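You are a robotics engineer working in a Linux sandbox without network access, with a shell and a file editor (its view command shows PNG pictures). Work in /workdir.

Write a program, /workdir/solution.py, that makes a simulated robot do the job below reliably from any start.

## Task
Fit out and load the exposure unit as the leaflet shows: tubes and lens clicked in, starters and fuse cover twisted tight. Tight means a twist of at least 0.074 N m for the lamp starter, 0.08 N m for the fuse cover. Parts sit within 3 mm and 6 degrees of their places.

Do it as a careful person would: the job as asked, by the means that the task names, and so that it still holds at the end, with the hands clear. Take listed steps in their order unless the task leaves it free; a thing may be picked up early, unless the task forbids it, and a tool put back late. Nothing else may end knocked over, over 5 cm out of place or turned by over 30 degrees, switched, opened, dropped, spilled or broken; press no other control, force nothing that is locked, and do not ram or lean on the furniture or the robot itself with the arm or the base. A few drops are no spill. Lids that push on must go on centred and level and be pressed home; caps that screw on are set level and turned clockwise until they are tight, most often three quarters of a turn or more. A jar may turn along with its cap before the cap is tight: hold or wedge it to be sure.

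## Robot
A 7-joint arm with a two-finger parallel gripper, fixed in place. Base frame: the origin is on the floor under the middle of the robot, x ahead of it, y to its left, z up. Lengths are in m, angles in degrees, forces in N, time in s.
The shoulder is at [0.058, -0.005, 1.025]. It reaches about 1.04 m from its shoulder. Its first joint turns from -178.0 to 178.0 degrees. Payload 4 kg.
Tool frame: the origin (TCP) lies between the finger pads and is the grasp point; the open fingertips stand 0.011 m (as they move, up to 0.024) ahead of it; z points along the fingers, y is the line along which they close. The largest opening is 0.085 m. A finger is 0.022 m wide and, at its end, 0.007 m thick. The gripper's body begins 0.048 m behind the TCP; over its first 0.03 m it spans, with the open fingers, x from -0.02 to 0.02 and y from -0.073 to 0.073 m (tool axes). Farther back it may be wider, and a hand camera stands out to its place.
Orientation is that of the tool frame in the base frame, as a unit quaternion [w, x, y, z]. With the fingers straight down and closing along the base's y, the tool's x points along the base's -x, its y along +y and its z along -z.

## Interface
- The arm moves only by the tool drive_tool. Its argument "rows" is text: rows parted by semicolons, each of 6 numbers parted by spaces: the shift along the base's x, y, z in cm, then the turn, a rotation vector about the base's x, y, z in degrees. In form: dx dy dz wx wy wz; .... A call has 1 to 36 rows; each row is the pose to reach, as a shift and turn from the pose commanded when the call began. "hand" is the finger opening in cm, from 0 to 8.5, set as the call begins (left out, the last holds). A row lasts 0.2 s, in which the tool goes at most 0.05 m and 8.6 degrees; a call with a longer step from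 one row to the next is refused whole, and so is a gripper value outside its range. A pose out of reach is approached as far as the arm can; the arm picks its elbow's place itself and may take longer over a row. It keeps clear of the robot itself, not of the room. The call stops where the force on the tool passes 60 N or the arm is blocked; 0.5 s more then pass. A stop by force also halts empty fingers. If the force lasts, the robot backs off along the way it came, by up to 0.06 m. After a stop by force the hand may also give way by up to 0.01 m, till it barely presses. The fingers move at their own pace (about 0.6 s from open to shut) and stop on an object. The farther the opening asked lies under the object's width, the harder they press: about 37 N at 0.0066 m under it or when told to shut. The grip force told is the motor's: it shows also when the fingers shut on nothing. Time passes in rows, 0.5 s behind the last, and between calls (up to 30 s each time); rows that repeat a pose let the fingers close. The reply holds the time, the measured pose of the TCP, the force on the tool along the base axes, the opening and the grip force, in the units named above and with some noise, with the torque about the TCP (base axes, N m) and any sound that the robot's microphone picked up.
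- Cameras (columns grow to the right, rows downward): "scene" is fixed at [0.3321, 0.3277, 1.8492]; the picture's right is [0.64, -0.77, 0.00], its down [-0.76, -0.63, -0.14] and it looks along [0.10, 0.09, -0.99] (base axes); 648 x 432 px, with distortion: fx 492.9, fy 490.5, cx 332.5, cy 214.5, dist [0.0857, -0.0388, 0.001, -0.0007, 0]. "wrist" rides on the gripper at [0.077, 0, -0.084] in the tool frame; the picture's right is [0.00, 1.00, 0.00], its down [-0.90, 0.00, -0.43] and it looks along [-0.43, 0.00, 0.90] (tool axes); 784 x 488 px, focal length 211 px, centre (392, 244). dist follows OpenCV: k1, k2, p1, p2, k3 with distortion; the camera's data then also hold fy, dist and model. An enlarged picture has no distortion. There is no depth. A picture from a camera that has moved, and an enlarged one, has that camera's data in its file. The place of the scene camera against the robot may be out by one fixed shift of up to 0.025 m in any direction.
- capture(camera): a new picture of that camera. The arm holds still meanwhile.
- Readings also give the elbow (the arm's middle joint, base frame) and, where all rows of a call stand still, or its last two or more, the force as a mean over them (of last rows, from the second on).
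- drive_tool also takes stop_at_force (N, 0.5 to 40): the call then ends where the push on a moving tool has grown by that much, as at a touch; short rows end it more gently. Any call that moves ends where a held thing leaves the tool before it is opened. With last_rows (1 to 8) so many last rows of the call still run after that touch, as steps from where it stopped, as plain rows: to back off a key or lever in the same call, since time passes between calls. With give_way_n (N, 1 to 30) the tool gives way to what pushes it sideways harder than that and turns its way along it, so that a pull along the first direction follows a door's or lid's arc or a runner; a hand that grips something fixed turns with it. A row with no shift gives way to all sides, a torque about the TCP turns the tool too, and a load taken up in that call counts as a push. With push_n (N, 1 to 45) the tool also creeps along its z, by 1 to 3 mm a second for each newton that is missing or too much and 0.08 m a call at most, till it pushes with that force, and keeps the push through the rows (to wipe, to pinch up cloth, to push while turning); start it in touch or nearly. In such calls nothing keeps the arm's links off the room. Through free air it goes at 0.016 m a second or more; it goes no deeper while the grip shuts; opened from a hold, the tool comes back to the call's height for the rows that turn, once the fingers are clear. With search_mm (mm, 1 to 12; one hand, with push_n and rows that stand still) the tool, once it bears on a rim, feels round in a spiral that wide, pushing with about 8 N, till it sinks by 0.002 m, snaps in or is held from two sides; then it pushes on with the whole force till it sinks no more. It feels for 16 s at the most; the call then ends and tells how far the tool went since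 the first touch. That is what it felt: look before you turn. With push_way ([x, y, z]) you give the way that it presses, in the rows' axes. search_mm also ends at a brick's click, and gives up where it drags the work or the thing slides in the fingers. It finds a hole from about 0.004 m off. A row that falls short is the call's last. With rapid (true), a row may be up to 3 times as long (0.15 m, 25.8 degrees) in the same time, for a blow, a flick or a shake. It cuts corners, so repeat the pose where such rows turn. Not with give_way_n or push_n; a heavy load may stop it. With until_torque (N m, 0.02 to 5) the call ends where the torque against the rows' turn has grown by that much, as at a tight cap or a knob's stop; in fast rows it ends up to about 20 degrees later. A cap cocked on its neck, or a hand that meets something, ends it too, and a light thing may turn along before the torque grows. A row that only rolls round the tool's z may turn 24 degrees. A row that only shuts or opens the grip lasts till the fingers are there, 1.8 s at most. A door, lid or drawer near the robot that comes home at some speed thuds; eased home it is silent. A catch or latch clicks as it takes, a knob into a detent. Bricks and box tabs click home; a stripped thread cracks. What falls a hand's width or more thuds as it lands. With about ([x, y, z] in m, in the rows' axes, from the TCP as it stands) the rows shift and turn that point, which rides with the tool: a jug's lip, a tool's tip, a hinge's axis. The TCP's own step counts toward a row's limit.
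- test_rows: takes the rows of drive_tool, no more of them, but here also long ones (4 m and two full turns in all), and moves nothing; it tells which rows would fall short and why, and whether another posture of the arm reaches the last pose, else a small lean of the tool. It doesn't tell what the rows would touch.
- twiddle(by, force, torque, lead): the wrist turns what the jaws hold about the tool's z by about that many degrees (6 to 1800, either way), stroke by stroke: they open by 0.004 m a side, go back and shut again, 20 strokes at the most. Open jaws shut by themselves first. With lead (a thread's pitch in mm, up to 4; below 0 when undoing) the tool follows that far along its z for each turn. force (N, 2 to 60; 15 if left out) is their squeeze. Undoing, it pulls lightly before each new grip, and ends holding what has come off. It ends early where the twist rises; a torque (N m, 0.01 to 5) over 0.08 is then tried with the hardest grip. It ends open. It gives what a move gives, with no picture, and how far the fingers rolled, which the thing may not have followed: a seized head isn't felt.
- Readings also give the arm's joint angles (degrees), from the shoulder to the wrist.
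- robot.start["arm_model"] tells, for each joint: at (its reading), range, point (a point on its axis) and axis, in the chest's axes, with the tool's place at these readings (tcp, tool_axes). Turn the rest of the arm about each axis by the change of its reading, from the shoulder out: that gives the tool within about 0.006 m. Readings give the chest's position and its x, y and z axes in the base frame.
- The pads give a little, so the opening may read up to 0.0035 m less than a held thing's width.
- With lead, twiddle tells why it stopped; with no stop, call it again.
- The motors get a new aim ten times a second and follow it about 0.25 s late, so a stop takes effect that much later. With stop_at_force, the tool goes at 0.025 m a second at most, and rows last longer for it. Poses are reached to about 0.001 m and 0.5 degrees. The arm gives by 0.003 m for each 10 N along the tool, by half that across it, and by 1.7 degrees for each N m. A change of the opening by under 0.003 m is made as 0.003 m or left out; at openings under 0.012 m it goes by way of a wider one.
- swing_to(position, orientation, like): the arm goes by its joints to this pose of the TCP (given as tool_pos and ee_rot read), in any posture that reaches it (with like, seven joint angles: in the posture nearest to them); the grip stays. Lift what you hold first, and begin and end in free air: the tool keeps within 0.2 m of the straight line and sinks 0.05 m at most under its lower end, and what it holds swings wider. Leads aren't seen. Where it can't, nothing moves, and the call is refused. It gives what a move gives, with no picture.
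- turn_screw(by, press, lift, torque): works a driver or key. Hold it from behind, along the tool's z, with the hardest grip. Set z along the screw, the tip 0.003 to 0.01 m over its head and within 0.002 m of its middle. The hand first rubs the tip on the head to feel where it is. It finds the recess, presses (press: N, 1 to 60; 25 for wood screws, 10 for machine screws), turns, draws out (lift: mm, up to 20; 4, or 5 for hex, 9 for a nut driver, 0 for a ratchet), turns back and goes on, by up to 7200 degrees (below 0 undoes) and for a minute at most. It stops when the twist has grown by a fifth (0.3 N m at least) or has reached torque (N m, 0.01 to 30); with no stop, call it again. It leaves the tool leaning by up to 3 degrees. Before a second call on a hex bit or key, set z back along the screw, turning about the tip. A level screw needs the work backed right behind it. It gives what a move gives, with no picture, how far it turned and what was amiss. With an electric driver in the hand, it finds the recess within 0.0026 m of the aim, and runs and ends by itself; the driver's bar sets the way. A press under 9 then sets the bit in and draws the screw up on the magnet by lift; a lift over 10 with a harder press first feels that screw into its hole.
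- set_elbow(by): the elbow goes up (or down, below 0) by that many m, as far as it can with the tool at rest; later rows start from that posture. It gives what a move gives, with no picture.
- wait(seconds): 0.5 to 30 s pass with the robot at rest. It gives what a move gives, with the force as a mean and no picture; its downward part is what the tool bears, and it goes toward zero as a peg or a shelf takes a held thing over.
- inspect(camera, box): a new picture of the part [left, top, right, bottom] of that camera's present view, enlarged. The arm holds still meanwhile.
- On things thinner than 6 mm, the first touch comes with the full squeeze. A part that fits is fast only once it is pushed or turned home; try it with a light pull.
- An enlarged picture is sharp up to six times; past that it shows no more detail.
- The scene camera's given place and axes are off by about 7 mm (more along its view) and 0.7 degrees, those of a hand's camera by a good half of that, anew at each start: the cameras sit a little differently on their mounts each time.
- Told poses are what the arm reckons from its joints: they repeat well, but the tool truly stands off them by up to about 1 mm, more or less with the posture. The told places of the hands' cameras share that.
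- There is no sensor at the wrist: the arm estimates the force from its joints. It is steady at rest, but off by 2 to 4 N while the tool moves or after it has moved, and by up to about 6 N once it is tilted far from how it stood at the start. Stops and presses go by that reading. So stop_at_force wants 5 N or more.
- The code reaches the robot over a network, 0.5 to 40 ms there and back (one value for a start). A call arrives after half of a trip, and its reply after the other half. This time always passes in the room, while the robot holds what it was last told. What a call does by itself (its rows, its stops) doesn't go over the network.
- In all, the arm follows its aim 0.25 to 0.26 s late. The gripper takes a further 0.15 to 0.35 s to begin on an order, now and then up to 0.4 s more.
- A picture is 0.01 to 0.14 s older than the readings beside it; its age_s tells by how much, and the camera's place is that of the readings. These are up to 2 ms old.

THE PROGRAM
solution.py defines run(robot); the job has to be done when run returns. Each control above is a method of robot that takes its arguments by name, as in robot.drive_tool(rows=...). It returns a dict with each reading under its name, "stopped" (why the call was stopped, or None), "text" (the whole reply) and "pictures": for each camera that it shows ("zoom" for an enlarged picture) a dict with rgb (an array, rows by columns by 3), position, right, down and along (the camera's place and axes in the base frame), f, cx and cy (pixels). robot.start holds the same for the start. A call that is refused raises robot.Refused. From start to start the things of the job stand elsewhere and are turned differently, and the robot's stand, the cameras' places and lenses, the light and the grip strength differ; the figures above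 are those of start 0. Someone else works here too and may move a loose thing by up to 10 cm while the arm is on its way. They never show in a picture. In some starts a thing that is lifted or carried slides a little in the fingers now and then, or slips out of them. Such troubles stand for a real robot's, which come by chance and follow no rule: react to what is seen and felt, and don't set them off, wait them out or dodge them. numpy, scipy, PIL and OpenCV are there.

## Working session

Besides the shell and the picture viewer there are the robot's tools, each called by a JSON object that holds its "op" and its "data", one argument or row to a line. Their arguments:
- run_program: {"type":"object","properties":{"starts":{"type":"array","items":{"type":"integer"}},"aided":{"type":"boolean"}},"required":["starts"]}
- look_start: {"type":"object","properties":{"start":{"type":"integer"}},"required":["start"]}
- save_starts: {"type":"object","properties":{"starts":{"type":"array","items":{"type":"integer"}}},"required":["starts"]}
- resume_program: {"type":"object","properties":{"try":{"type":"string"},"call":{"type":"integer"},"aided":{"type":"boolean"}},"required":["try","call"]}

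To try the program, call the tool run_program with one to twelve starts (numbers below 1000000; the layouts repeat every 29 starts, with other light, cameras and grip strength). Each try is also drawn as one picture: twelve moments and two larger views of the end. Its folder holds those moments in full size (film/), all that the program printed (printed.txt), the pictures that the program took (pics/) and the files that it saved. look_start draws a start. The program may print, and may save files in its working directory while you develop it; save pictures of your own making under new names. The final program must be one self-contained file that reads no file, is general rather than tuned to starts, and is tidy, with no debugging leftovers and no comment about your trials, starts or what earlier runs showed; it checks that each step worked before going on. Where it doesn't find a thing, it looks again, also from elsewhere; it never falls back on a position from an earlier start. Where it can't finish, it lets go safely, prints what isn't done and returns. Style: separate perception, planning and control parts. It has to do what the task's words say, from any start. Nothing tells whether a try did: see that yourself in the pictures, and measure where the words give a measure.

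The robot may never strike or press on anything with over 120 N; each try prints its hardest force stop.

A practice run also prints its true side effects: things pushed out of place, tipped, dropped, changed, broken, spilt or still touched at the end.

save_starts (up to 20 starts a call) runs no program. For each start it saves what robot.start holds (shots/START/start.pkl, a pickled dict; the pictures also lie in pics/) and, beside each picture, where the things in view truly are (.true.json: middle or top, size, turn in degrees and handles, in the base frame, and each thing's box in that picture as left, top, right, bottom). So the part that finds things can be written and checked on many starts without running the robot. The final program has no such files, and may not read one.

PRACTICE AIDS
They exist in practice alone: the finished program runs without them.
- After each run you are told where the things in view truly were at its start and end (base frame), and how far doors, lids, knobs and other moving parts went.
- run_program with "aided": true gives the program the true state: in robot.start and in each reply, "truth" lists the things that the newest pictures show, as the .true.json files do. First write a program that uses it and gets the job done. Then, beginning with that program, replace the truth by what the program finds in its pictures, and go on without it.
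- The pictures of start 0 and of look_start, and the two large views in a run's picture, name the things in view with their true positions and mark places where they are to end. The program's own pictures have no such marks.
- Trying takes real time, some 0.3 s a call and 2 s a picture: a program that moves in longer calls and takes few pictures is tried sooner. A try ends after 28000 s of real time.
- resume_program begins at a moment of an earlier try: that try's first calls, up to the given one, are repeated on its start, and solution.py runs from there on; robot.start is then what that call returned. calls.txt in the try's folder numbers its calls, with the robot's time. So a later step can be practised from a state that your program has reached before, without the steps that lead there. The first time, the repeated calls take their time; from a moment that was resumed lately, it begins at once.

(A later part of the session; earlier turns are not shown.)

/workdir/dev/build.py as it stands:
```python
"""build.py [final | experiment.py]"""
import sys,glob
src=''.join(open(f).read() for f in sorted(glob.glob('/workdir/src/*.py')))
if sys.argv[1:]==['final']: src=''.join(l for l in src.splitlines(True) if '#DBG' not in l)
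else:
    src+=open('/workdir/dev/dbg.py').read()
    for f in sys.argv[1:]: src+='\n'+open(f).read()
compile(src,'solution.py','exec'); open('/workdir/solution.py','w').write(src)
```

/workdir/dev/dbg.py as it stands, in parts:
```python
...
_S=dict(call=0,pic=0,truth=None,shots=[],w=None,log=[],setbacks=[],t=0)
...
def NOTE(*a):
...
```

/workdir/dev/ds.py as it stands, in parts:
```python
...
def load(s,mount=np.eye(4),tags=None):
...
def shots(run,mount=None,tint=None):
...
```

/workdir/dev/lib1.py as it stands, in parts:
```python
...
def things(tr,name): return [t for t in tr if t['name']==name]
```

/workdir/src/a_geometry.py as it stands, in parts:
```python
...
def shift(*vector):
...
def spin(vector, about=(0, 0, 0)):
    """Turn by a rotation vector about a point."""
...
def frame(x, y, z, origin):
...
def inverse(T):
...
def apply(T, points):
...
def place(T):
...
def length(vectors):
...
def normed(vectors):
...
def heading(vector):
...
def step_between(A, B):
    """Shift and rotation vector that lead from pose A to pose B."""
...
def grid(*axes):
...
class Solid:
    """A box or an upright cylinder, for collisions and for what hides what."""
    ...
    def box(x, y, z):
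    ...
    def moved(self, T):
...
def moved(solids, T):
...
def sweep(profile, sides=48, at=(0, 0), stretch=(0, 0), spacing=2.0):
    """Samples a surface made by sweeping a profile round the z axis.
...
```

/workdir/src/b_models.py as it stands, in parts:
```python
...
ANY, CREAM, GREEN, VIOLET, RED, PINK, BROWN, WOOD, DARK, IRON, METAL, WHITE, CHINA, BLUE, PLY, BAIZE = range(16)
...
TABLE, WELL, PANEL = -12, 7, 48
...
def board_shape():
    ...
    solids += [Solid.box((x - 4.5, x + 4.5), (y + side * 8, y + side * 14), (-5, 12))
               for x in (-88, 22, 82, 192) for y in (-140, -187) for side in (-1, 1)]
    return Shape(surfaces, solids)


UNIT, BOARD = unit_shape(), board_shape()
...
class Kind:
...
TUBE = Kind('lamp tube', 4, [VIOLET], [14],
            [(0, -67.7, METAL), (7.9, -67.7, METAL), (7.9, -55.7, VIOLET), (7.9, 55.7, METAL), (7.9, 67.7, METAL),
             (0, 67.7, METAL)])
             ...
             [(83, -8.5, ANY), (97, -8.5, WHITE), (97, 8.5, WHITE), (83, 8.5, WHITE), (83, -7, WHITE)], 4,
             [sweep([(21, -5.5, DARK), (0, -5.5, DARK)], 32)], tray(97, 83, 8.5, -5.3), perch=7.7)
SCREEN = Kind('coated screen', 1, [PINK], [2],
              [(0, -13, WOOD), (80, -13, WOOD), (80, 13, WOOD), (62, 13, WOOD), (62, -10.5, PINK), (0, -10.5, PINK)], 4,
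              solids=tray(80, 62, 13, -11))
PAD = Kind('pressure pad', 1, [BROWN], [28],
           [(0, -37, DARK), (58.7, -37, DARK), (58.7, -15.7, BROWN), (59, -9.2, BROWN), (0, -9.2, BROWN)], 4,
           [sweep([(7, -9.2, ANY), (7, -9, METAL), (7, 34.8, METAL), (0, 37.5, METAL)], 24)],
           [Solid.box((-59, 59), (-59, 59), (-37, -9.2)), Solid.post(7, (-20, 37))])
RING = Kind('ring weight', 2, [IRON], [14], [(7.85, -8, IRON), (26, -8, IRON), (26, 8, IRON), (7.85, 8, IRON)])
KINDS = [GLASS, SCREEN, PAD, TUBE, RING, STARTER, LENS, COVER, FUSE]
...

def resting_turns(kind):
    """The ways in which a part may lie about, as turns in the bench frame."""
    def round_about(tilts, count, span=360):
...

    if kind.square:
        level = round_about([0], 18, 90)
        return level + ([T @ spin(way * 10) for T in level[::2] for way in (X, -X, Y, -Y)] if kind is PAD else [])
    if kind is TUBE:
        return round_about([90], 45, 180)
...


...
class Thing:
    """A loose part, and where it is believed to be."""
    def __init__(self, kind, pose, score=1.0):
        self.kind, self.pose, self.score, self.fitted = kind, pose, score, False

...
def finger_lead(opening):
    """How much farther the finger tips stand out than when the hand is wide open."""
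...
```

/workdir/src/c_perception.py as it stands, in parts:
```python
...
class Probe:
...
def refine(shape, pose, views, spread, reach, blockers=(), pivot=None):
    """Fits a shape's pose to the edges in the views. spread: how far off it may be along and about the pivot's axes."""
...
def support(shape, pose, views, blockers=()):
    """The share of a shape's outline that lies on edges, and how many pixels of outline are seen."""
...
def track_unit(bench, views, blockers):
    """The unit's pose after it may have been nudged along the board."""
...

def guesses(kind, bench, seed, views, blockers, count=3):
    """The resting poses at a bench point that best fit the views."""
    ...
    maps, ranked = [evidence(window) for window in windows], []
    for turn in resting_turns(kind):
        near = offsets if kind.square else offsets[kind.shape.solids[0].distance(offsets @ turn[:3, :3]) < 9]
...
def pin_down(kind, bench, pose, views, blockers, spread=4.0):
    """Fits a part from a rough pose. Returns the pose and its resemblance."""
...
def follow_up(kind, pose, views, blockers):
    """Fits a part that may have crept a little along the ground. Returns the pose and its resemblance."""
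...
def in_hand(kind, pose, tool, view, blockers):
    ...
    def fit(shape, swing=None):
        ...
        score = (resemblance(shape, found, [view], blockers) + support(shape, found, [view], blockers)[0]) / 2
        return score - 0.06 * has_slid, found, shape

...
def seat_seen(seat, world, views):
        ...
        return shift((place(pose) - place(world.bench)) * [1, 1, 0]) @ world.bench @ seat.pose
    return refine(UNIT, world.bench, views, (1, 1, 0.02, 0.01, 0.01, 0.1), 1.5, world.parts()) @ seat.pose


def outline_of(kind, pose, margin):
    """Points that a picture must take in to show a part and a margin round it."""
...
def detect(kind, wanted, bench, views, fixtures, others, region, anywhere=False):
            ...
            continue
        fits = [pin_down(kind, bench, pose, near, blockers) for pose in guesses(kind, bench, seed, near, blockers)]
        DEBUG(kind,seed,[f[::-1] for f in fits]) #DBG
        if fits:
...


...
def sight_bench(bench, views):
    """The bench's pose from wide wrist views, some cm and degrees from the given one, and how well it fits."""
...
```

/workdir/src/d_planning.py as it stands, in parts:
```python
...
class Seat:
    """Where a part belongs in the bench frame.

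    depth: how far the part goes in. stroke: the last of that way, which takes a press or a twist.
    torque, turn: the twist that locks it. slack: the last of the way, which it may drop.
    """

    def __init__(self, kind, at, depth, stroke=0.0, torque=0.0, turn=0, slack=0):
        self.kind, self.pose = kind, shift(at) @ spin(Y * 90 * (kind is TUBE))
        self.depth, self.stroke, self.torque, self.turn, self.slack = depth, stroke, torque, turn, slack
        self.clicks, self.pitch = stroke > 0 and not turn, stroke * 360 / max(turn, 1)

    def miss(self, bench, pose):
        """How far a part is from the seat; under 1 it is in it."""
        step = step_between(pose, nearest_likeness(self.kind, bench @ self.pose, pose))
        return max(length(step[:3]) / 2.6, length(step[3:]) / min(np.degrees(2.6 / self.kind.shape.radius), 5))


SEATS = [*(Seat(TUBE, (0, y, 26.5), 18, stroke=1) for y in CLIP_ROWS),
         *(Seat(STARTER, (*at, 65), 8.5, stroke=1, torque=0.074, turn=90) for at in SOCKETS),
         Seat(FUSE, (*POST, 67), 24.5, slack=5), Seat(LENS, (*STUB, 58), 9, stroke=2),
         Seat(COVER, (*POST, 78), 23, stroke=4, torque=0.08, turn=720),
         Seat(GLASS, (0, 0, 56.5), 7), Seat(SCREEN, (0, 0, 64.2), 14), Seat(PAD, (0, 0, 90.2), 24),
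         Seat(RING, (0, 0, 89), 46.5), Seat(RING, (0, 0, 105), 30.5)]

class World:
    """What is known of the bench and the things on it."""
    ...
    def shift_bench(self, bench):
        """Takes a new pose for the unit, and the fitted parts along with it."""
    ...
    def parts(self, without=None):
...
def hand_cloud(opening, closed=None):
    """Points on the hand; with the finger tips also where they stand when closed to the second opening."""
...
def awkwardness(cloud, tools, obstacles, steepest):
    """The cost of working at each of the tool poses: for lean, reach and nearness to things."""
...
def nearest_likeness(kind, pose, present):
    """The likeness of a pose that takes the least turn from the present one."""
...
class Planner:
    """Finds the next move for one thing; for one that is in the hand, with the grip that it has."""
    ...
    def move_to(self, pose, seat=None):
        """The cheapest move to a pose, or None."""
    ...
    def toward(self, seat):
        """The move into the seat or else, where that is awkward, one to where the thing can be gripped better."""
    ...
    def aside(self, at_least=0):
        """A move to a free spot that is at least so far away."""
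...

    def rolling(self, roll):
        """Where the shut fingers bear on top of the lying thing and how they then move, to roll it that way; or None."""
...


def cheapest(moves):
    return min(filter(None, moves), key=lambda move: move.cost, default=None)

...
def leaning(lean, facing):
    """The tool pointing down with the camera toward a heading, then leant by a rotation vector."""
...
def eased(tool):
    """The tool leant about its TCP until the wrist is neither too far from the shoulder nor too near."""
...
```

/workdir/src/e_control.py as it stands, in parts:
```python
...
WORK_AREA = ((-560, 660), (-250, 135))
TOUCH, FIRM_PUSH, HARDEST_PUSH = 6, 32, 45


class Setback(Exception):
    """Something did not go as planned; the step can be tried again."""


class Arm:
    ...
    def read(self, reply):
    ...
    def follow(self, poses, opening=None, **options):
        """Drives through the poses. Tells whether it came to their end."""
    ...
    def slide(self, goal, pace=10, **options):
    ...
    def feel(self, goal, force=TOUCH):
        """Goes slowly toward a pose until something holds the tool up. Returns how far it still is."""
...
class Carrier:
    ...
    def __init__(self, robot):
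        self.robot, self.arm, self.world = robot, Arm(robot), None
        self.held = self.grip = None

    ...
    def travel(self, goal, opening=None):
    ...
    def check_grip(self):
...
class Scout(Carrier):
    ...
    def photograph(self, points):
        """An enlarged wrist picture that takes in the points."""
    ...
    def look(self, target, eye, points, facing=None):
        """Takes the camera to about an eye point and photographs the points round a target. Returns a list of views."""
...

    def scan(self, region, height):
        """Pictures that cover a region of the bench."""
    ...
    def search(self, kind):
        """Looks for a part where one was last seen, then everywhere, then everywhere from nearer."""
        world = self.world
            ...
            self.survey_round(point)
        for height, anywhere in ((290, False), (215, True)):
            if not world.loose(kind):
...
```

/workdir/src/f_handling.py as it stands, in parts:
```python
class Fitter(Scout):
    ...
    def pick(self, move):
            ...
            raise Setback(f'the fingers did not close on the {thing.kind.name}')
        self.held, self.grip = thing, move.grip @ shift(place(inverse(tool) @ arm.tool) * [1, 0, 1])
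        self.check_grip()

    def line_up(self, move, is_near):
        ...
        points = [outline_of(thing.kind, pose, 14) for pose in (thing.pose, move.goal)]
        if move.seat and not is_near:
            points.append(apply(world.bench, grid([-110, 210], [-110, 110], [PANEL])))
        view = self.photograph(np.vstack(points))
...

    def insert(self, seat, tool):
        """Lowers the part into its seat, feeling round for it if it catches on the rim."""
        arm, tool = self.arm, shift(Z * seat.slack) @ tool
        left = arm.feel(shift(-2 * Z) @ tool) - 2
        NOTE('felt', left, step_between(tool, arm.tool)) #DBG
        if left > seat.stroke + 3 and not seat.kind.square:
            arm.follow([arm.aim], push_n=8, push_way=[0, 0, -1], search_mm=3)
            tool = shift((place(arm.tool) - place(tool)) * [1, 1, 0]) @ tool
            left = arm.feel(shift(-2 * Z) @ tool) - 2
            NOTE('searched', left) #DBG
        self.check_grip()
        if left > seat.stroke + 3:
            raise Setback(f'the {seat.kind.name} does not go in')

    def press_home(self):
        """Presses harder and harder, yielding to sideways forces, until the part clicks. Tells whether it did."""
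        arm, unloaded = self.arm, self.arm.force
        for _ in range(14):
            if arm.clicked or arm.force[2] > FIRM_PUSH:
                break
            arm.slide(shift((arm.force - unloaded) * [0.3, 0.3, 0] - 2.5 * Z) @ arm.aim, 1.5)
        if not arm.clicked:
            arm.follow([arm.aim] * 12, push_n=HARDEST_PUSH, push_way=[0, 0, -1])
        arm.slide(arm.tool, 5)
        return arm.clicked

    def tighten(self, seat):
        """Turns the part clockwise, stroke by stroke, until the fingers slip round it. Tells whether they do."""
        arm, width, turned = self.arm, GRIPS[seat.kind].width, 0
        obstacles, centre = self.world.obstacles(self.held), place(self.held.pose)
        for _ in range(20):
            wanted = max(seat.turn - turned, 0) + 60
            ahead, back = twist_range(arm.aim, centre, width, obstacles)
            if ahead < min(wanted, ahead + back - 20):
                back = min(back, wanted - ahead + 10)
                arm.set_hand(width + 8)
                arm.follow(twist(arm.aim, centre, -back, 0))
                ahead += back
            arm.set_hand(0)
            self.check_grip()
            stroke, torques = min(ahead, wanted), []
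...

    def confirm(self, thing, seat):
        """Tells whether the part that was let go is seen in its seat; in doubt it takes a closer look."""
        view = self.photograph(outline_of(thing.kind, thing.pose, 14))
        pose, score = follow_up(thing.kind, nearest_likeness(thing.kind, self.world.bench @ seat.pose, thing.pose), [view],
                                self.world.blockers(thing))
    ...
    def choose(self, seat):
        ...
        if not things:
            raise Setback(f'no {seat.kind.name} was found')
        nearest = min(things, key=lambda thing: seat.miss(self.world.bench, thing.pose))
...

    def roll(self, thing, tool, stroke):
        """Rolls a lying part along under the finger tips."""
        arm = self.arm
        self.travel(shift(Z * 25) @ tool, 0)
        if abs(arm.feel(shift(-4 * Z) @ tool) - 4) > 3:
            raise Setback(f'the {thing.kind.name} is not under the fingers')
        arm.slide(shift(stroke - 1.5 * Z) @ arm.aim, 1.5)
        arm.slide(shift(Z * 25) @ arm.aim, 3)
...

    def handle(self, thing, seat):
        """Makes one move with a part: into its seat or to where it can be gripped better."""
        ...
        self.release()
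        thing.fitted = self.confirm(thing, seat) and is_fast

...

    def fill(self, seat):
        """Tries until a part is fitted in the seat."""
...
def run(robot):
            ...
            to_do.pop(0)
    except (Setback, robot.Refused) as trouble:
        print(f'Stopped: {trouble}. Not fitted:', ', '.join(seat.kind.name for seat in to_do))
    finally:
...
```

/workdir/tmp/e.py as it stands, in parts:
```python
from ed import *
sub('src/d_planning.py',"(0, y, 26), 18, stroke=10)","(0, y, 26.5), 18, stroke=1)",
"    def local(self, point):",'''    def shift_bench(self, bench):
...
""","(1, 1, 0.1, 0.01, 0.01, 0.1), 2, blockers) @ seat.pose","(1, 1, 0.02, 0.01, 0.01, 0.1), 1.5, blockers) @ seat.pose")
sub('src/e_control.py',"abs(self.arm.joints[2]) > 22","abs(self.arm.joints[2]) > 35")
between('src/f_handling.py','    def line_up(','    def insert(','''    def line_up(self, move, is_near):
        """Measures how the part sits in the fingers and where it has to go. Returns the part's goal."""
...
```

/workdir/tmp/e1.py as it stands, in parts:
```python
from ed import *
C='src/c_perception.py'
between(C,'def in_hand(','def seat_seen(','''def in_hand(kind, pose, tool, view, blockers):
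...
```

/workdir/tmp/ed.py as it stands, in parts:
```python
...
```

View /workdir/tmp/m.png

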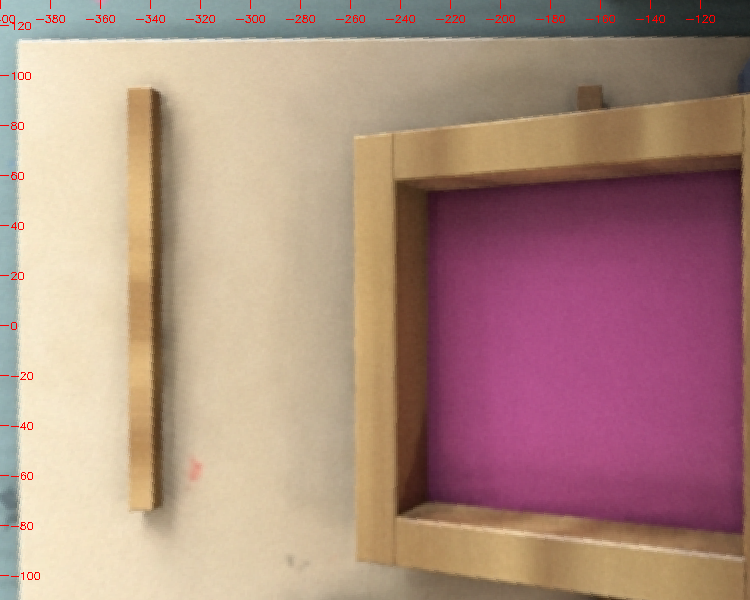

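```bash
cd /workdir/tmp; cat > e30.py <<'E'
from ed import *
sub('src/b_models.py',
"""               for x in (-88, 22, 82, 192) for y in (-140, -187) for side in (-1, 1)]
""","""               for x in (-88, 22, 82, 192) for y in (-140, -187) for side in (-1, 1)]
    solids += [Solid.box((x - 5, x + 5), (-73, 97), (-5, 7.7)) for x in (-344, -164)]
""",
"[sweep([(21, -5.5, DARK), (0, -5.5, DARK)], 32)]","[sweep([(20, -5.5, DARK), (0, -5.5, DARK)], 32)]",
"""        level = round_about([0], 18, 90)
        return level + ([T @ spin(way * 10) for T in level[::2] for way in (X, -X, Y, -Y)] if kind is PAD else [])
""","""        level, slopes = [spin(Z * a) for a in range(-45, 45, 5)], (10, 20) if askew else (10,) * (kind is PAD)
        return level + [T @ spin(way * slope) for T in level[1::2] for way in (X, -X, Y, -Y) for slope in slopes]
""",
'''def resting_turns(kind):
    """The ways in which a part may lie about, as turns in the bench frame."""''',
'''def resting_turns(kind, askew):
    """The ways in which a part may lie about, as turns in the bench frame; with askew, also propped on something."""''')
sub('src/c_perception.py',
"def guesses(kind, bench, seed, views, blockers, count=3):","def guesses(kind, bench, seed, views, blockers, askew, count=3):",
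"resting_turns(kind):","resting_turns(kind, askew):",
"        fits = [pin_down(kind, bench, pose, near, blockers) for pose in guesses(kind, bench, seed, near, blockers)]\n",
"        fits = [pin_down(kind, bench, pose, near, blockers) for pose in guesses(kind, bench, seed, near, blockers, anywhere)]\n",
"return score - 0.06 * has_slid, found, shape","return score - (0.1 if kind.square else 0.06) * has_slid, found, shape",
"""    return refine(UNIT, world.bench, views, (1, 1, 0.02, 0.01, 0.01, 0.1), 1.5, world.parts()) @ seat.pose
""","""    if seat.kind.square:
        return world.bench @ seat.pose
    return refine(UNIT, world.bench, views, (1, 1, 0.02, 0.01, 0.01, 0.1), 1.5, world.parts()) @ seat.pose
""")
between('src/d_planning.py',"    def rolling(self, roll):","def cheapest(moves):",'''    def fingering(self, spot, ways, stroke):
        """The best pose for the shut finger tips to bear on a spot, leaning about one of the ways, and to move on; or None."""
        tools = np.array([shift(spot + Z * 7 * abs(np.sin(np.radians(lean)))) @ leaning(way * lean, heading(way * side))
                          @ shift(-Z * (finger_lead(0) + 11))
                          for way in ways for lean in range(-40, 41, 10) for side in (1, -1)])
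        costs = sum(awkwardness(hand_cloud(0), shift(stroke * share) @ tools, self.obstacles, 62) for share in (0, 1))
        return tools[costs.argmin()] if np.isfinite(costs.min()) else None

    def rolling(self, roll):
        """Where the shut fingers bear on top of the lying thing and how they then move, to roll it that way; or None."""
        way, top = normed(roll), place(self.thing.pose) + Z * self.kind.radius
        for behind in (7, 3, 0, -3):
            stroke = way * 2 * min(length(roll), behind + 7)
            tool = self.fingering(top - way * behind, [way], stroke)
            if tool is not None:
                return tool, stroke
        return None

    def pressing(self):
        """Where the shut fingers bear on top of the thing to press it down, or None."""
        pose = self.thing.pose
        if self.kind is TUBE:
            return self.fingering(place(pose) + Z * self.kind.radius, [normed(np.cross(Z, pose[:3, 2]))], -2 * Z)
        return self.fingering(place(pose) + Z * self.kind.half, [spin(Z * a)[:3, 0] for a in range(0, 180, 30)], -2 * Z)


''')
sub('src/e_control.py',
"TOUCH, FIRM_PUSH, HARDEST_PUSH = 6, 32, 45","TOUCH, GRIPPED_PUSH, HARDEST_PUSH = 6, 18, 45",
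'''class Setback(Exception):
    """Something did not go as planned; the step can be tried again."""
''','''class Failure(Exception):
    """A step could not be done."""


class Setback(Failure):
    """Something did not go as planned; the step can be tried again."""
''',
"self.held = self.grip = None","self.held = self.grip = self.taken_from = None",
'''    def scan(self, region, height):''','''    def check_unit(self):
        """Looks at the unit past the empty hand, and follows it if it has been moved."""
        world = self.world
        middle, corners = apply(world.bench, [50, 0, PANEL]), apply(world.bench, grid([-170, 270], [-170, 170], [PANEL]))
        views = [view for x in (-10, 110) for view in self.look(middle, apply(world.bench, [x, -90, 310]), corners)]
        fits = [track_unit(world.bench, views, world.parts())]
        if views and support(UNIT, fits[0], views, world.parts())[0] < 0.4:
            found = sight_bench(world.bench, views)[0]
            fits.append(track_unit(shift(Z * (world.bench[2, 3] - found[2, 3])) @ found, views, world.parts()))
        old = world.bench #DBG
        world.shift_bench(max(fits, key=lambda fit: support(UNIT, fit, views, world.parts())[0]))
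        NOTE('unit checked', step_between(old, world.bench)[[0, 1, 5]], support(UNIT, world.bench, views, world.parts())[0], len(fits)) #DBG

    def scan(self, region, height):''',
'''        """Looks for a part where one was last seen, then everywhere, then everywhere from nearer."""''',
'''        """Looks for a part where one was last seen, then everywhere, from one height after another."""''',
"for height, anywhere in ((290, False), (215, True)):","for height, anywhere in ((290, False), (215, True), (340, True), (250, True)):")
sub('src/f_handling.py',
"""        self.held, self.grip = thing, move.grip @ shift(place(inverse(tool) @ arm.tool) * [1, 0, 1])
""","""        self.held, self.taken_from = thing, thing.pose
        self.grip = move.grip @ shift(place(inverse(tool) @ arm.tool) * [1, 0, 1])
""",
"""        if move.seat and not is_near:
            points.append""","""        shows_unit = move.seat and not is_near and not thing.kind.square
        if shows_unit:
            points.append""",
"""        if move.seat and not is_near:
            old =""","""        if shows_unit:
            old =""",
"""            raise Setback(f'no {seat.kind.name} was found')""","""            raise Failure(f'no {seat.kind.name} was found')""",
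"""    except (Setback, robot.Refused) as trouble:
        print""","""    except (Failure, robot.Refused) as trouble:
        print""")
between('src/f_handling.py',"    def insert(self, seat, tool):","    def tighten(self, seat):",'''    def insert(self, seat, tool):
        """Lowers the part into its seat, feeling round for it if it catches on the rim."""
        arm, tool = self.arm, shift(Z * seat.slack) @ tool
        beyond = 0 if seat.slack else 10 if seat.kind.square else 5
        left = arm.feel(shift(-Z * beyond) @ tool) - beyond
        NOTE('felt', left, step_between(tool, arm.tool)) #DBG
        if left > seat.stroke + 3 and not seat.kind.square:
            arm.follow([arm.aim], push_n=8, push_way=[0, 0, -1], search_mm=3)
            tool = shift((place(arm.tool) - place(tool)) * [1, 1, 0]) @ tool
            left = arm.feel(shift(-Z * beyond) @ tool) - beyond
            NOTE('searched', left) #DBG
        self.check_grip()
        if left > (seat.depth - 4 if seat.kind is PAD else 15 if seat.kind.square else seat.stroke + 3):
            raise Setback(f'the {seat.kind.name} does not go in')

    def press_gripped(self, seat):
        """Presses harder and harder, yielding to sideways forces, until the part clicks or would slide in the fingers."""
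        arm, start, unloaded = self.arm, self.arm.tool, self.arm.force
        for _ in range(10):
            if arm.clicked or arm.force[2] > GRIPPED_PUSH or start[2, 3] - arm.tool[2, 3] > seat.stroke + 2:
                break
            arm.slide(shift((arm.force - unloaded) * [0.3, 0.3, 0] - 2.5 * Z) @ arm.aim, 1.5)
        arm.slide(arm.tool, 5)
        return arm.clicked

    def touch(self, thing, tool):
        """Sets the shut finger tips on top of a part."""
        self.travel(shift(Z * 20) @ tool, 0)
        if abs(self.arm.feel(shift(-4 * Z) @ tool) - 4) > 3.5:
            raise Setback(f'the {thing.kind.name} is not under the fingers')

    def press_down(self, thing):
        """Presses a part that rests on its seat with the shut finger tips, until it clicks or can take no more."""
        arm, tool = self.arm, Planner(self.world, thing).pressing()
        if tool is None:
            raise Setback(f'there is no way to press the {thing.kind.name}')
        self.touch(thing, tool)
        for push in (25, 32, 39, HARDEST_PUSH, HARDEST_PUSH):
            if not arm.clicked:
                arm.follow([arm.aim] * 8, push_n=push, push_way=[0, 0, -1])
        NOTE('pressed', arm.clicked, arm.force) #DBG
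        arm.slide(shift(Z * 25) @ tool, 5)
        arm.slide(eased(arm.aim @ shift(-10 * Z)), opening=60)

''')
between('src/f_handling.py',"    def roll(self, thing, tool, stroke):","        arm.slide(shift(stroke - 1.5 * Z)",'''    def roll(self, thing, tool, stroke):
        """Rolls a lying part along under the finger tips."""
        arm = self.arm
        self.touch(thing, tool)
''')
between('src/f_handling.py',"    def handle(self, thing, seat):","    def fill(self, seat):",'''    def fit(self, move):
        """Puts a part into its seat, unless it is there already, and makes it fast."""
        thing, seat = move.thing, move.seat
        self.arm.clicked = False
        if seat.torque and seat.holds(self.world.bench, thing.pose):
            move.start = nearest_likeness(thing.kind, thing.pose, move.goal)
            self.pick(move)
        else:
            self.pick(move)
            self.insert(seat, self.bring(move))
        is_fast = self.press_gripped(seat) if seat.clicks else self.tighten(seat) if seat.torque else True
        self.release()
        thing.fitted = self.confirm(thing, seat, is_fast)

    def handle(self, thing, seat):
        """Makes one move with a part: into its seat, home in it, or to where it can be gripped better."""
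        if thing.kind.square:
            self.check_unit()
        self.examine(thing)
        if seat.clicks and seat.holds(self.world.bench, thing.pose):
            self.arm.clicked = False
            self.press_down(thing)
            thing.fitted = self.confirm(thing, seat, True)
            return
        move = Planner(self.world, thing).toward(seat)
        NOTE(move) #DBG
        if move is None:
            self.make_room(thing, seat)
        elif move.seat is None:
            self.stage(move)
        else:
            self.fit(move)

    def let_go(self):
        """Puts down what the hand holds, on a free spot or back where it was if it can, and gets clear."""
        arm = self.arm
        if self.held:
            arm.feel(shift(30 * Z) @ arm.aim, 10)
            planner = Planner(self.world, self.held, self.grip)
            moves = [planner.aside(), planner.move_to(self.taken_from)]
            move = next(filter(None, moves[::-1] if self.held.kind.square else moves), None)
            if move:
                self.travel(shift(Z * 30) @ move.goal @ self.grip)
            arm.feel(shift(-Z * (45 if move else 250)) @ arm.aim)
        if self.held or arm.tool[2, 3] < self.world.bench[2, 3] + 130:
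            self.release()

    def recover(self):
        """Empties the hand and looks at the unit and at the place of the trouble."""
        trouble = place(self.arm.tool)
        self.let_go()
        self.check_unit()
        self.survey_round(trouble)

''')
between('src/f_handling.py',"    def confirm(self, thing, seat):","        view = self.photograph(outline_of(thing.kind, thing.pose, 14))\n        pose, score = follow_up(thing.kind, nearest",'''    def confirm(self, thing, seat):
        """Tells whether the part that was let go is seen in its seat; in doubt it takes a closer look."""
''')
sub('src/f_handling.py',"thing.fitted = self.confirm(thing, seat, is_fast)","thing.fitted = is_fast and self.confirm(thing, seat)","self.confirm(thing, seat, True)","self.confirm(thing, seat)")
sub('src/d_planning.py',"""min(np.degrees(2.6 / self.kind.shape.radius), 5))
""",'''min(np.degrees(2.6 / self.kind.shape.radius), 5))

    def holds(self, bench, pose):
        """Whether a part rests in the seat, though it may not be pressed or turned home."""
        return self.miss(bench, pose) < 1 + self.stroke / 2.6
''')
E
python e30.py; cd ../dev; export OMP_NUM_THREADS=1; python t9.py '018_start*' top screen pad | tail -62 | cut -c1-120
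```

```text
018_start0 490 ss top prior [-0.6 -0.2  2.4] err [-0.4 -0.6 -0.8] tilt 2.4/2 yaw -0.6 s 0.71
018_start0 492 ss top prior [-0.1  0.2 -0.2] err [-0.3  0.3 -0.4] tilt 2.5/3 yaw -0.1 s 0.70
018_start0 494 ss top prior [-0.6 -0.1  0.2] err [-0.4 -0.2 -0.5] tilt 3.0/3 yaw -0.1 s 0.68
018_start0 512 screen prior [ 0.3 -0.4 -1.9] err [ 0.1 -0.3 -1.5] tilt 0.2/0 yaw 0.3 s 0.74
018_start0 514 screen prior [-0.2  0.2 -1.2] err [-0.3  0.1 -1.4] tilt 0.5/1 yaw -0.5 s 0.76
018_start0 544 screen prior [ 0.1 -0.  -1.4] err [-0.2 -0.1 -1.1] tilt 0.3/0 yaw -0.4 s 0.76
018_start0 553 screen prior [-0.6  0.2 -0.1] err [ 0.1  0.1 -0.5] tilt 8.8/9 yaw -0.6 s 0.71
018_start0 555 screen prior [-0.4 -0.6 -0.9] err [ 0.  -0.6 -0.9] tilt 0.8/1 yaw -0.6 s 0.78
018_start0 559 screen prior [-0.5  0.2 -0.9] err [ 0.3  0.5 -2.4] tilt 8.5/8 yaw -0.0 s 0.70
018_start0 561 screen prior [-0.1  0.5 -2. ] err [-0.1  0.4 -1.9] tilt 0.1/1 yaw -0.1 s 0.77
018_start0 565 screen prior [-1.1  0.2 -2.4] err [-0.3 -0.1 -1.1] tilt 8.2/8 yaw 0.2 s 0.70
018_start0 592 screen prior [ 0.4 -0.2 -1.2] err [ 0.4 -0.1 -0.6] tilt 0.4/0 yaw -0.6 s 0.79
018_start0 596 screen prior [-1.4 -0.1 -0.3] err [-0.2 -0.1 -3. ] tilt 11.9/11 yaw -0.9 s 0.69
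018_start0 598 screen prior [ 0.8  0.6 -2.8] err [ 0.8  1.1 -2.7] tilt 0.3/1 yaw -0.4 s 0.76
018_start0 600 screen prior [ 0.1  2.2 -4.4] err [ 0.5  1.3 -2.8] tilt 2.2/1 yaw -0.9 s 0.82
018_start0 627 screen prior [ 0.5  0.6 -0.6] err [ 0.2  0.6 -0.1] tilt 0.5/0 yaw -0.5 s 0.75
018_start0 630 screen prior [-0.1 -0.1 -0.6] err [ 0.1 -0.2 -0.7] tilt 1.1/1 yaw -0.6 s 0.77
018_start0 660 screen prior [-0.5 -0.1 -0.9] err [ 0.  -0.1 -0.8] tilt 0.3/0 yaw -0.4 s 0.81
018_start0 664 screen prior [-0.2  0.4 -0.7] err [ 0.5 -0.  -0.8] tilt 9.3/9 yaw -0.5 s 0.73
018_start0 693 screen prior [-0.1  0.1 -1.6] err [ 0.   0.1 -1.2] tilt 0.4/0 yaw -0.5 s 0.78
018_start0 700 screen prior [-0.7  0.4 -0.8] err [ 0.4  0.5 -0.6] tilt 12.0/12 yaw 0.1 s 0.72
18_start11 533 ss top prior [ 1.1 -0.1  4.9] err [ 0.4 -0.1  0.3] tilt 2.9/3 yaw 0.2 s 0.81
18_start11 535 ss top prior [ 0.3 -1.5  1.1] err [ 0.4 -1.2  0.8] tilt 2.4/2 yaw 0.2 s 0.84
18_start11 565 ss top prior [ 0.8 -0.3  0.5] err [ 0.8 -0.4 -0.8] tilt 1.1/1 yaw -0.0 s 0.86
18_start11 567 ss top prior [ 0.4 -0.3  0.2] err [ 0.5 -0.3 -0.1] tilt 0.8/1 yaw -0.0 s 0.82
18_start11 586 screen prior [ 0.7 -0.7 -1.7] err [ 0.7 -0.7 -1.2] tilt 0.4/0 yaw -0.3 s 0.88
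18_start11 588 screen prior [ 0.5 -0.5 -0.4] err [ 0.4 -0.5 -0.6] tilt 0.1/0 yaw -0.4 s 0.86
18_start11 607 re pad prior [-0.  -0.1  3.3] err [ 1.7 -0.2  4.7] tilt 1.5/1 yaw -0.3 s 0.68
18_start11 609 re pad prior [ 1.9 -0.3  4.2] err [ 2.  -0.4  4.2] tilt 1.1/2 yaw -0.5 s 0.63
18_start11 639 re pad prior [ 0.7 -0.1 -0.3] err [ 0.8 -0.1 -6.9] tilt 1.1/0 yaw -0.4 s 0.76
18_start11 641 re pad prior [ 0.1 -0.5 -6.8] err [ 0.1 -0.3 -6.8] tilt 0.3/1 yaw 0.1 s 0.62
18_start11 667 re pad prior [1.1 0.1 0.2] err [0.9 0.2 0.1] tilt 1.2/0 yaw 0.2 s 0.78
18_start11 669 re pad prior [ 0.9 -0.2  0.8] err [ 0.9 -0.3  0.9] tilt 0.4/1 yaw 0.1 s 0.66
18_start12 409 ss top prior [-0.2 -0.9  1.7] err [-0.4 -1.1 -0.9] tilt 1.5/2 yaw -0.2 s 0.86
18_start12 411 ss top prior [-0.5 -0.6  0.5] err [-0.5 -0.6 -0.3] tilt 0.5/1 yaw -0.2 s 0.83
18_start12 429 screen prior [-0.8 -0.3 -1.2] err [-0.6 -0.3 -1.3] tilt 0.4/0 yaw -0.0 s 0.90
18_start12 431 screen prior [-0.4 -0.5 -0.8] err [-0.5 -0.3 -0.6] tilt 0.1/0 yaw 0.1 s 0.84
18_start12 450 re pad prior [-0.6 -0.6 -1. ] err [-0.6 -0.5 -1. ] tilt 0.2/0 yaw 0.4 s 0.95
18_start12 452 re pad prior [-0.2 -0.3 -0.8] err [-0.3 -0.2 -0.9] tilt 0.2/0 yaw 0.2 s 0.88
018_start5 522 ss top prior [-0.8  0.4  0.6] err [-0.4  0.1 -1.4] tilt 1.4/1 yaw -0.3 s 0.73
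018_start5 524 ss top prior [-0.   0.  -0.1] err [-0.2 -0.5 -4.3] tilt 2.9/1 yaw -0.1 s 0.70
018_start5 549 ss top prior [-0.2  0.6  1.5] err [ 0.1  0.4 -0.5] tilt 1.4/1 yaw -0.2 s 0.83
018_start5 553 ss top prior [0.8 0.2 0. ] err [ 0.6  0.2 -0.4] tilt 0.5/0 yaw -0.2 s 0.86
018_start5 571 screen prior [ 0.4  0.5 -0.9] err [ 0.4  0.5 -1.1] tilt 0.4/0 yaw -0.3 s 0.77
018_start5 574 screen prior [ 0.4  0.5 -0.1] err [ 0.4  0.3 -0.3] tilt 0.2/0 yaw -0.2 s 0.73
018_start5 592 re pad prior [ 0.4  0.3 -0.7] err [0.3 1.1 1.4] tilt 1.2/0 yaw 0.1 s 0.73
018_start5 595 re pad prior [0.3 1.2 1.3] err [ 0.   0.7 -1.7] tilt 1.6/1 yaw -0.0 s 0.77
glass top 13 mean [ 0.04 -0.21  1.03  0.02 -0.31 -0.71  0.79] sd [0.59 0.54 1.35 0.44 0.47 1.15 0.07] min s 0.68
coated screen 24 mean [-0.12  0.13 -1.24  0.13  0.08 -1.21  0.77] sd [0.55 0.57 0.94 0.35 0.48 0.78 0.06] min s 0.69
pressure pad 10 mean [ 0.46 -0.04  0.01  0.6   0.   -0.59  0.74] sd [0.69 0.49 2.82 0.78 0.51 3.71 0.1 ] min s 0.62
```

```bash
cd /workdir; N=1 W=210 dev/L 018_start11 592 680 | grep -v 'stand-off\|unit\|seat \[' | cut -c1-200; W=200 dev/L 018_start11 603 614
```

```text
#594 * confirm <screen [-0.5 0.1 64.5] ax 0.0/-0.1 s0.87 err [0.3 -0.6 -0.5] true tilt 0 yaw 90> 0.24
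#594 * SEAT pressure pad 13
#600 * examined <pad [423.2 -141.1 37.] ax 0.0/0.1 s0.90 err [0.5 -1. -0.8] true tilt 0 yaw 0> <pad [422.8 -141.3 37.] ax 0.0/0.1 s0.86 err [0.1 -1.2 -0.8] true tilt 0 yaw 0> <pad [422.8 -141.3 37.] a
#600 * move pressure pad cost 0.0 tilt 0->0 goal [0. 0. 90.] seat grip [0. 0. 28.5] q7 47->-85
#607 * in hand [1.45 0.21 1.01 0.01 -1.52 -4.] 0.81 <pad [1.3 -0.4 152.3] ax 1.5/4.0 s1.00 err [1.4 -0.3 2.3] true tilt 1 yaw -86>
#609 * in hand [0.49 0.35 0.34 -0.15 0.45 0.39] 0.68 <pad [0.4 -0.3 128.4] ax 0.7/-0.1 s1.00 err [2.2 -0.9 1.5] true tilt 2 yaw -90>
#612 * felt 4.12 [0.71 0.08 4.1 0.03 0.12 -0.18]
#612 * SETBACK the pressure pad does not go in
#626 * survey 
#626 <pad [366.9 -99.8 39.8] ax 0.3/0.2 s0.89 err [1.1 1.4 2.] true tilt 0 yaw 0>
#626 <weight [-366.8 -136.3 8.] ax [0. -0. 1.] s0.97 err [0.5 -0.4 -0.9] true tilt 0 yaw 115>
#626 <weight [-272.8 -156.5 8.] ax [0. -0. 1.] s0.97 err [1. 0. -0.9] true tilt 0 yaw 0>
#632 * examined <pad [366.9 -99.8 39.8] ax 0.3/0.2 s0.89 err [1.1 1.4 2.] true tilt 0 yaw 0> <pad [366.4 -102.3 37.] ax 0.0/0.4 s0.87 err [0.6 -1.1 -0.8] true tilt 0 yaw 0> <pad [366.4 -102.3 37.] ax 
#632 * move pressure pad cost 0.0 tilt 0->0 goal [0. 0. 90.] seat grip [0. 0. 28.5] q7 41->-85
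#639 * in hand [0.23 0.29 0.16 -0.15 -1.06 0.56] 0.81 <pad [-0.1 -0.5 152.5] ax 1.1/-0.3 s1.00 err [1. -0.3 -0.5] true tilt 0 yaw -90>
#641 * in hand [0.02 -0.38 -0.23 -0.1 -0.02 -0.09] 0.71 <pad [-0.6 -0.7 127.8] ax 0.3/-0.0 s1.00 err [0.2 -0.4 -0.2] true tilt 1 yaw -90>
#644 * felt 1.71 [0.11 -0.34 1.71 -0.04 0.2 0.]
#647 * confirm <pad [-0.1 0.6 90.4] ax 0.5/0.2 s0.61 err [-0. 0.2 -1.6] true tilt 0 yaw -90> 0.33
#653 * examined <pad [0.3 0.4 91.9] ax 0.2/-0.0 s0.90 err [0.4 0. -0.1] true tilt 0 yaw -90> <pad [-0. -0.1 92.8] ax 0.3/0.2 s0.87 err [0.1 -0.5 0.9] true tilt 0 yaw -90>
#660 * examined <pad [-0. -0.1 92.8] ax 0.3/0.2 s0.87 err [0.1 -0.5 0.9] true tilt 0 yaw -90> <pad [-0.2 -0. 93.1] ax 0.7/0.2 s0.87 err [-0.1 -0.4 1.1] true tilt 0 yaw -90>
#660 * move pressure pad cost 0.0 tilt 0->0 goal [-0. 0. 90.] seat grip [0. 0. 28.5] q7 -85->-85
#667 * in hand [-0.17 0. -0.12 0.08 -1.3 0.3] 0.82 <pad [0.2 -0.3 153.2] ax 1.5/-0.1 s1.00 err [1. 0.1 0.3] true tilt 0 yaw -90>
#669 * in hand [0.01 -0.03 0.01 -0.01 0.16 -0.04] 0.69 <pad [-0.2 -0. 127.9] ax 0.3/-0.2 s1.00 err [1. -0.3 1.] true tilt 1 yaw -90>
#672 * felt 2.73 [0.22 0.29 2.73 0.02 -0.15 0.02]
#675 * confirm <pad [-0.7 1. 90.4] ax 0.4/0.1 s0.66 err [0.5 0.7 -1.6] true tilt 0 yaw -90> 0.46
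#675 * SEAT ring weight 14
#603 t999 [423.2 -140.6 103.3] F [-0.7 1.3 0.9] T [-0.31, -0.17, -0.08] w38.0 g0 [-9 56 -17 55 15 71 39]
#604 t1002 [423.1 -141.3 66.2] F [-1. 1.4 2.6] T [-0.41, -0.28, 0.13] w37.6 g0 [-9 58 -16 58 15 67 39]
#605 t1003 [423.1 -141.4 66.1] F [-1.1 1.3 2.1] T [-0.47, -0.36, 0.08] w11.6 g45 [-9 58 -16 58 15 67 39]
#606 t1009 [-0.4 -0.1 182.2] F [0. 2.3 -1.3] T [-0.43, -0.02, -0.14] w11.6 g44 [42 41 2 67 -2 72 -84]
#607 pic 178
* in hand [1.45 0.21 1.01 0.01 -1.52 -4.] 0.81 <pad [1.3 -0.4 152.3] ax 1.5/4.0 s1.00 err [1.4 -0.3 2.3] true tilt 1 yaw -86>
* unit [-0.3 0.38 -0.05] 0.86
* seat [-0.25 0.38 -0.]
#608 t1011 [-2.5 0.7 158.6] F [-0.3 1.1 -0.3] T [-0.3, -0.1, -0.04] w11.6 g45 [43 43 4 69 -1 69 -89]
#609 pic 179
* in hand [0.49 0.35 0.34 -0.15 0.45 0.39] 0.68 <pad [0.4 -0.3 128.4] ax 0.7/-0.1 s1.00 err [2.2 -0.9 1.5] true tilt 2 yaw -90>
* seat [-0.5 0.17 -0.]
#610 t1012 [-2.2 0.8 148.4] F [-0.1 2.8 -1.7] T [-0.6, -0.08, 0.05] w11.6 g45 [43 43 4 70 -2 67 -88]
#611 t1015 [-2.8 0.9 124.9] F [0. 0.7 0.1] T [-0.16, 0.06, 0.05] w11.6 g45 [43 44 4 72 -2 64 -88] stopped in row 11: FORCE; the commanded pose now lies on the row's line, as far along as the tool got
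#612 t1016 [-2.3 0.9 124.5] F [-1.2 1.3 0.6] T [-0.22, -0.14, 0.09] w11.6 g45 [43 44 4 72 -2 63 -88] stopped in row 3: FORCE; the commanded pose now lies on the row's line, as far along as the tool go
* felt 4.12 [0.71 0.08 4.1 0.03 0.12 -0.18]
* SETBACK the pressure pad does not go in
#613 t1019 [-3.2 0.4 154.5] F [-0.7 2.3 -0.8] T [-0.34, -0.22, -0.16] w11.6 g45 [43 42 4 70 -2 67 -88]
#614 t1025 [366. -103.2 97.] F [-0.7 2.6 0.6] T [-0.57, -0.09, 0.01] w11.6 g45 [-4 53 -15 61 12 66 31]
```

```bash
cd /workdir/tmp; cat > e31.py <<'E'
from ed import *
between('src/f_handling.py',"    def fit(self, move):","    def let_go(self):",'''    def fit(self, move):
        """Puts a part into its seat and makes it fast. One that twice takes the hardest press in silence is home already."""
        arm, thing, seat = self.arm, move.thing, move.seat
        arm.clicked = False
        if seat.torque and seat.holds(self.world.bench, thing.pose):
            move.start = nearest_likeness(thing.kind, thing.pose, move.goal)
            self.pick(move)
        else:
            self.pick(move)
            self.insert(seat, self.bring(move))
        if seat.clicks:
            self.press_gripped(seat)
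        is_fast = self.tighten(seat) if seat.torque else True
        self.release()
        if seat.clicks and not arm.clicked:
            self.examine(thing)
            if seat.holds(self.world.bench, thing.pose):
                self.press_down(thing)
                thing.hard_presses += 1
            is_fast = arm.clicked or thing.hard_presses > 1
        thing.fitted = is_fast and self.confirm(thing, seat)

    def handle(self, thing, seat):
        """Makes one move with a part: into its seat or to where it can be gripped better."""
        if thing.kind.square:
            self.check_unit()
        self.examine(thing)
        move = Planner(self.world, thing).toward(seat)
        NOTE(move) #DBG
        if move is None:
            self.make_room(thing, seat)
        elif move.seat is None:
            self.stage(move)
        else:
            self.fit(move)

''')
sub('src/f_handling.py',"""        arm.slide(arm.tool, 5)
        return arm.clicked
""","""        arm.slide(arm.tool, 5)
""",
"if left > seat.stroke + 3 and not seat.kind.square:","if left > seat.stroke + 3 and not (seat.kind.square or arm.clicked):",
"if left > (seat.depth - 4 if seat.kind is PAD else 15 if seat.kind.square else seat.stroke + 3):","if left > (15 if seat.kind.square else seat.stroke + 3) and not arm.clicked:")
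sub('src/b_models.py',"self.kind, self.pose, self.score, self.fitted = kind, pose, score, False","""self.kind, self.pose, self.score = kind, pose, score
        self.fitted, self.hard_presses = False, 0""")
sub('src/d_planning.py',
"torque, turn: the twist that locks it. slack: the last of the way, which it may drop.","torque, turn: the twist that locks it. slack: the last of the way, which it may drop.\n    play: how far off its middle it may be seen.",
"turn=0, slack=0):","turn=0, slack=0, play=2.8):",
"self.depth, self.stroke, self.torque, self.turn, self.slack = depth, stroke, torque, turn, slack","self.depth, self.stroke, self.torque, self.turn, self.slack, self.play = depth, stroke, torque, turn, slack, play",
"return max(length(step[:3]) / 2.6, length(step[3:]) / min(np.degrees(2.6 / self.kind.shape.radius), 5))",
"lean = np.clip(np.degrees(2.8 / self.kind.shape.radius), 1.3, 5.5)\n        return max(length(step[:2]) / self.play, abs(step[2]) / 3.5, length(step[3:]) / lean)",
"1 + self.stroke / 2.6","1 + self.stroke / 3.5",
"Seat(SCREEN, (0, 0, 64.2), 14), Seat(PAD, (0, 0, 90.2), 24),","Seat(SCREEN, (0, 0, 64.2), 14, play=2.1), Seat(PAD, (0, 0, 91.2), 23, play=2.1),",
"Seat(RING, (0, 0, 89), 46.5), Seat(RING, (0, 0, 105), 30.5)]","Seat(RING, (0, 0, 90), 46.5, play=3.5), Seat(RING, (0, 0, 106), 30.5, play=3.5)]")
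E
python e31.py; cd ..; cat > dev/mkres.py <<'E'
"""mkres.py run call body.py -> dev/xr.py : restores the state of the last picture before the call"""
import sys,pickle,numpy as np
S=pickle.load(open('/workdir/runs/%s/shots.pkl'%sys.argv[1],'rb')); c=int(sys.argv[2])
e=[e for e in S if e['call']<=c][-1]
L=lambda a:None if a is None else np.array(a).tolist()
d=dict(bench=L(e['bench']),mount=L(e['mount']),tint=L(e['tint']),grip=L(e['grip']),things=[(n,L(T),bool(f),bool(h)) for n,T,f,h in e['things']])
open('/workdir/dev/xr.py','w').write('''
def restored(robot):
    d=%r
    if 'wrist' not in robot.start['pictures']: robot.start['pictures'].update(robot.capture(camera='wrist')['pictures'])
    f=Fitter(robot); _S['w']=f; f.world=World(np.array(d['bench'])); f.mount=np.array(d['mount']); f.tint=np.array(d['tint'])
    for n,T,fit,h in d['things']:
        t=Thing({k.name:k for k in KINDS}[n],np.array(T)); t.fitted=fit; f.world.things.append(t)
        if h: f.held=t; f.grip=np.array(d['grip']); f.taken_from=t.pose; f.check_grip()
    return f
'''%d+open(sys.argv[3]).read())
E
cat > tmp/b1.py <<'E'
def experiment(robot):
    f=restored(robot); t=f.held; seat=SEATS[9]
    f.press_gripped(seat); f.release(); f.examine(t); NOTE('holds',seat.holds(f.world.bench,t.pose))
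    f.press_down(t); t.fitted=f.confirm(t,seat); NOTE(t.fitted,f.arm.clicked)
    for seat in SEATS[10:]:
        NOTE('SEAT'); f.fill(seat)
    f.withdraw()
E
python dev/mkres.py 018_start0 389 tmp/b1.py && python dev/build.py dev/xr.py
```

```text
(no output)
```

{"op": "resume_program", "data": {
  "try": "018_start0",
  "call": 389,
  "aided": true
}}

```text
start 0: the program ran to its end; ended at 989 s after 198 calls; force stops 0; side effects: none; picture: runs/019_start0/film.png
truly, at the start (base frame, m): ring weight middle [0.252, 0.635, 0.76], turned 35.0 degrees; ring weight middle [0.154, 0.679, 0.76], turned -150.0 degrees; cartridge fuse middle [0.251, 0.527, 0.759], turned 53.0 degrees; glass top middle [0.363, 0.738, 0.768], turned -45.0 degrees; coated screen middle [0.793, 0.333, 0.765], turned -45.0 degrees; pressure pad middle [0.767, 0.093, 0.789], turned 159.0 degrees; lamp tube middle [0.411, 0.475, 0.764], turned -45.0 degrees; lamp tube middle [0.531, 0.355, 0.764], turned -45.0 degrees; lamp tube middle [0.378, 0.442, 0.764], turned -45.0 degrees; lamp tube middle [0.448, 0.287, 0.748], turned -49.0 degrees; lamp starter middle [0.615, 0.278, 0.762], turned 21.0 degrees; lamp starter middle [0.744, 0.236, 0.763], turned -11.0 degrees; lamp starter middle [0.69, 0.275, 0.763], turned 11.0 degrees; lamp starter middle [0.605, 0.144, 0.757], turned -136.0 degrees; fuse cover middle [0.224, 0.572, 0.767], turned 50.0 degrees; pilot lens middle [0.317, 0.603, 0.762], turned 173.0 degrees
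truly, at the end (base frame, m): ring weight middle [0.535, 0.551, 0.842], turned -70.0 degrees; ring weight middle [0.535, 0.551, 0.858], turned -164.0 degrees; glass top middle [0.535, 0.55, 0.808], turned -45.0 degrees; coated screen middle [0.535, 0.551, 0.816], turned 45.0 degrees; pressure pad middle [0.535, 0.551, 0.843], turned -135.0 degrees; lamp starter middle [0.645, 0.474, 0.817], turned -67.0 degrees; lamp starter middle [0.716, 0.474, 0.817], turned 67.0 degrees; lamp starter middle [0.68, 0.439, 0.817], turned -134.0 degrees; lamp starter middle [0.68, 0.51, 0.817], turned 121.0 degrees; fuse cover middle [0.595, 0.418, 0.83], turned 90.0 degrees; pilot lens middle [0.612, 0.366, 0.81], turned 153.0 degrees; lamp case middle [0.571, 0.513, 0.788], turned -45.0 degrees; lamp board middle [0.538, 0.482, 0.753], turned -45.0 degrees; exposure leaflet middle [0.739, 0.683, 0.873], turned -45.0 degrees
fitted 16 calls 198 pics 54 cpu 16 |
```

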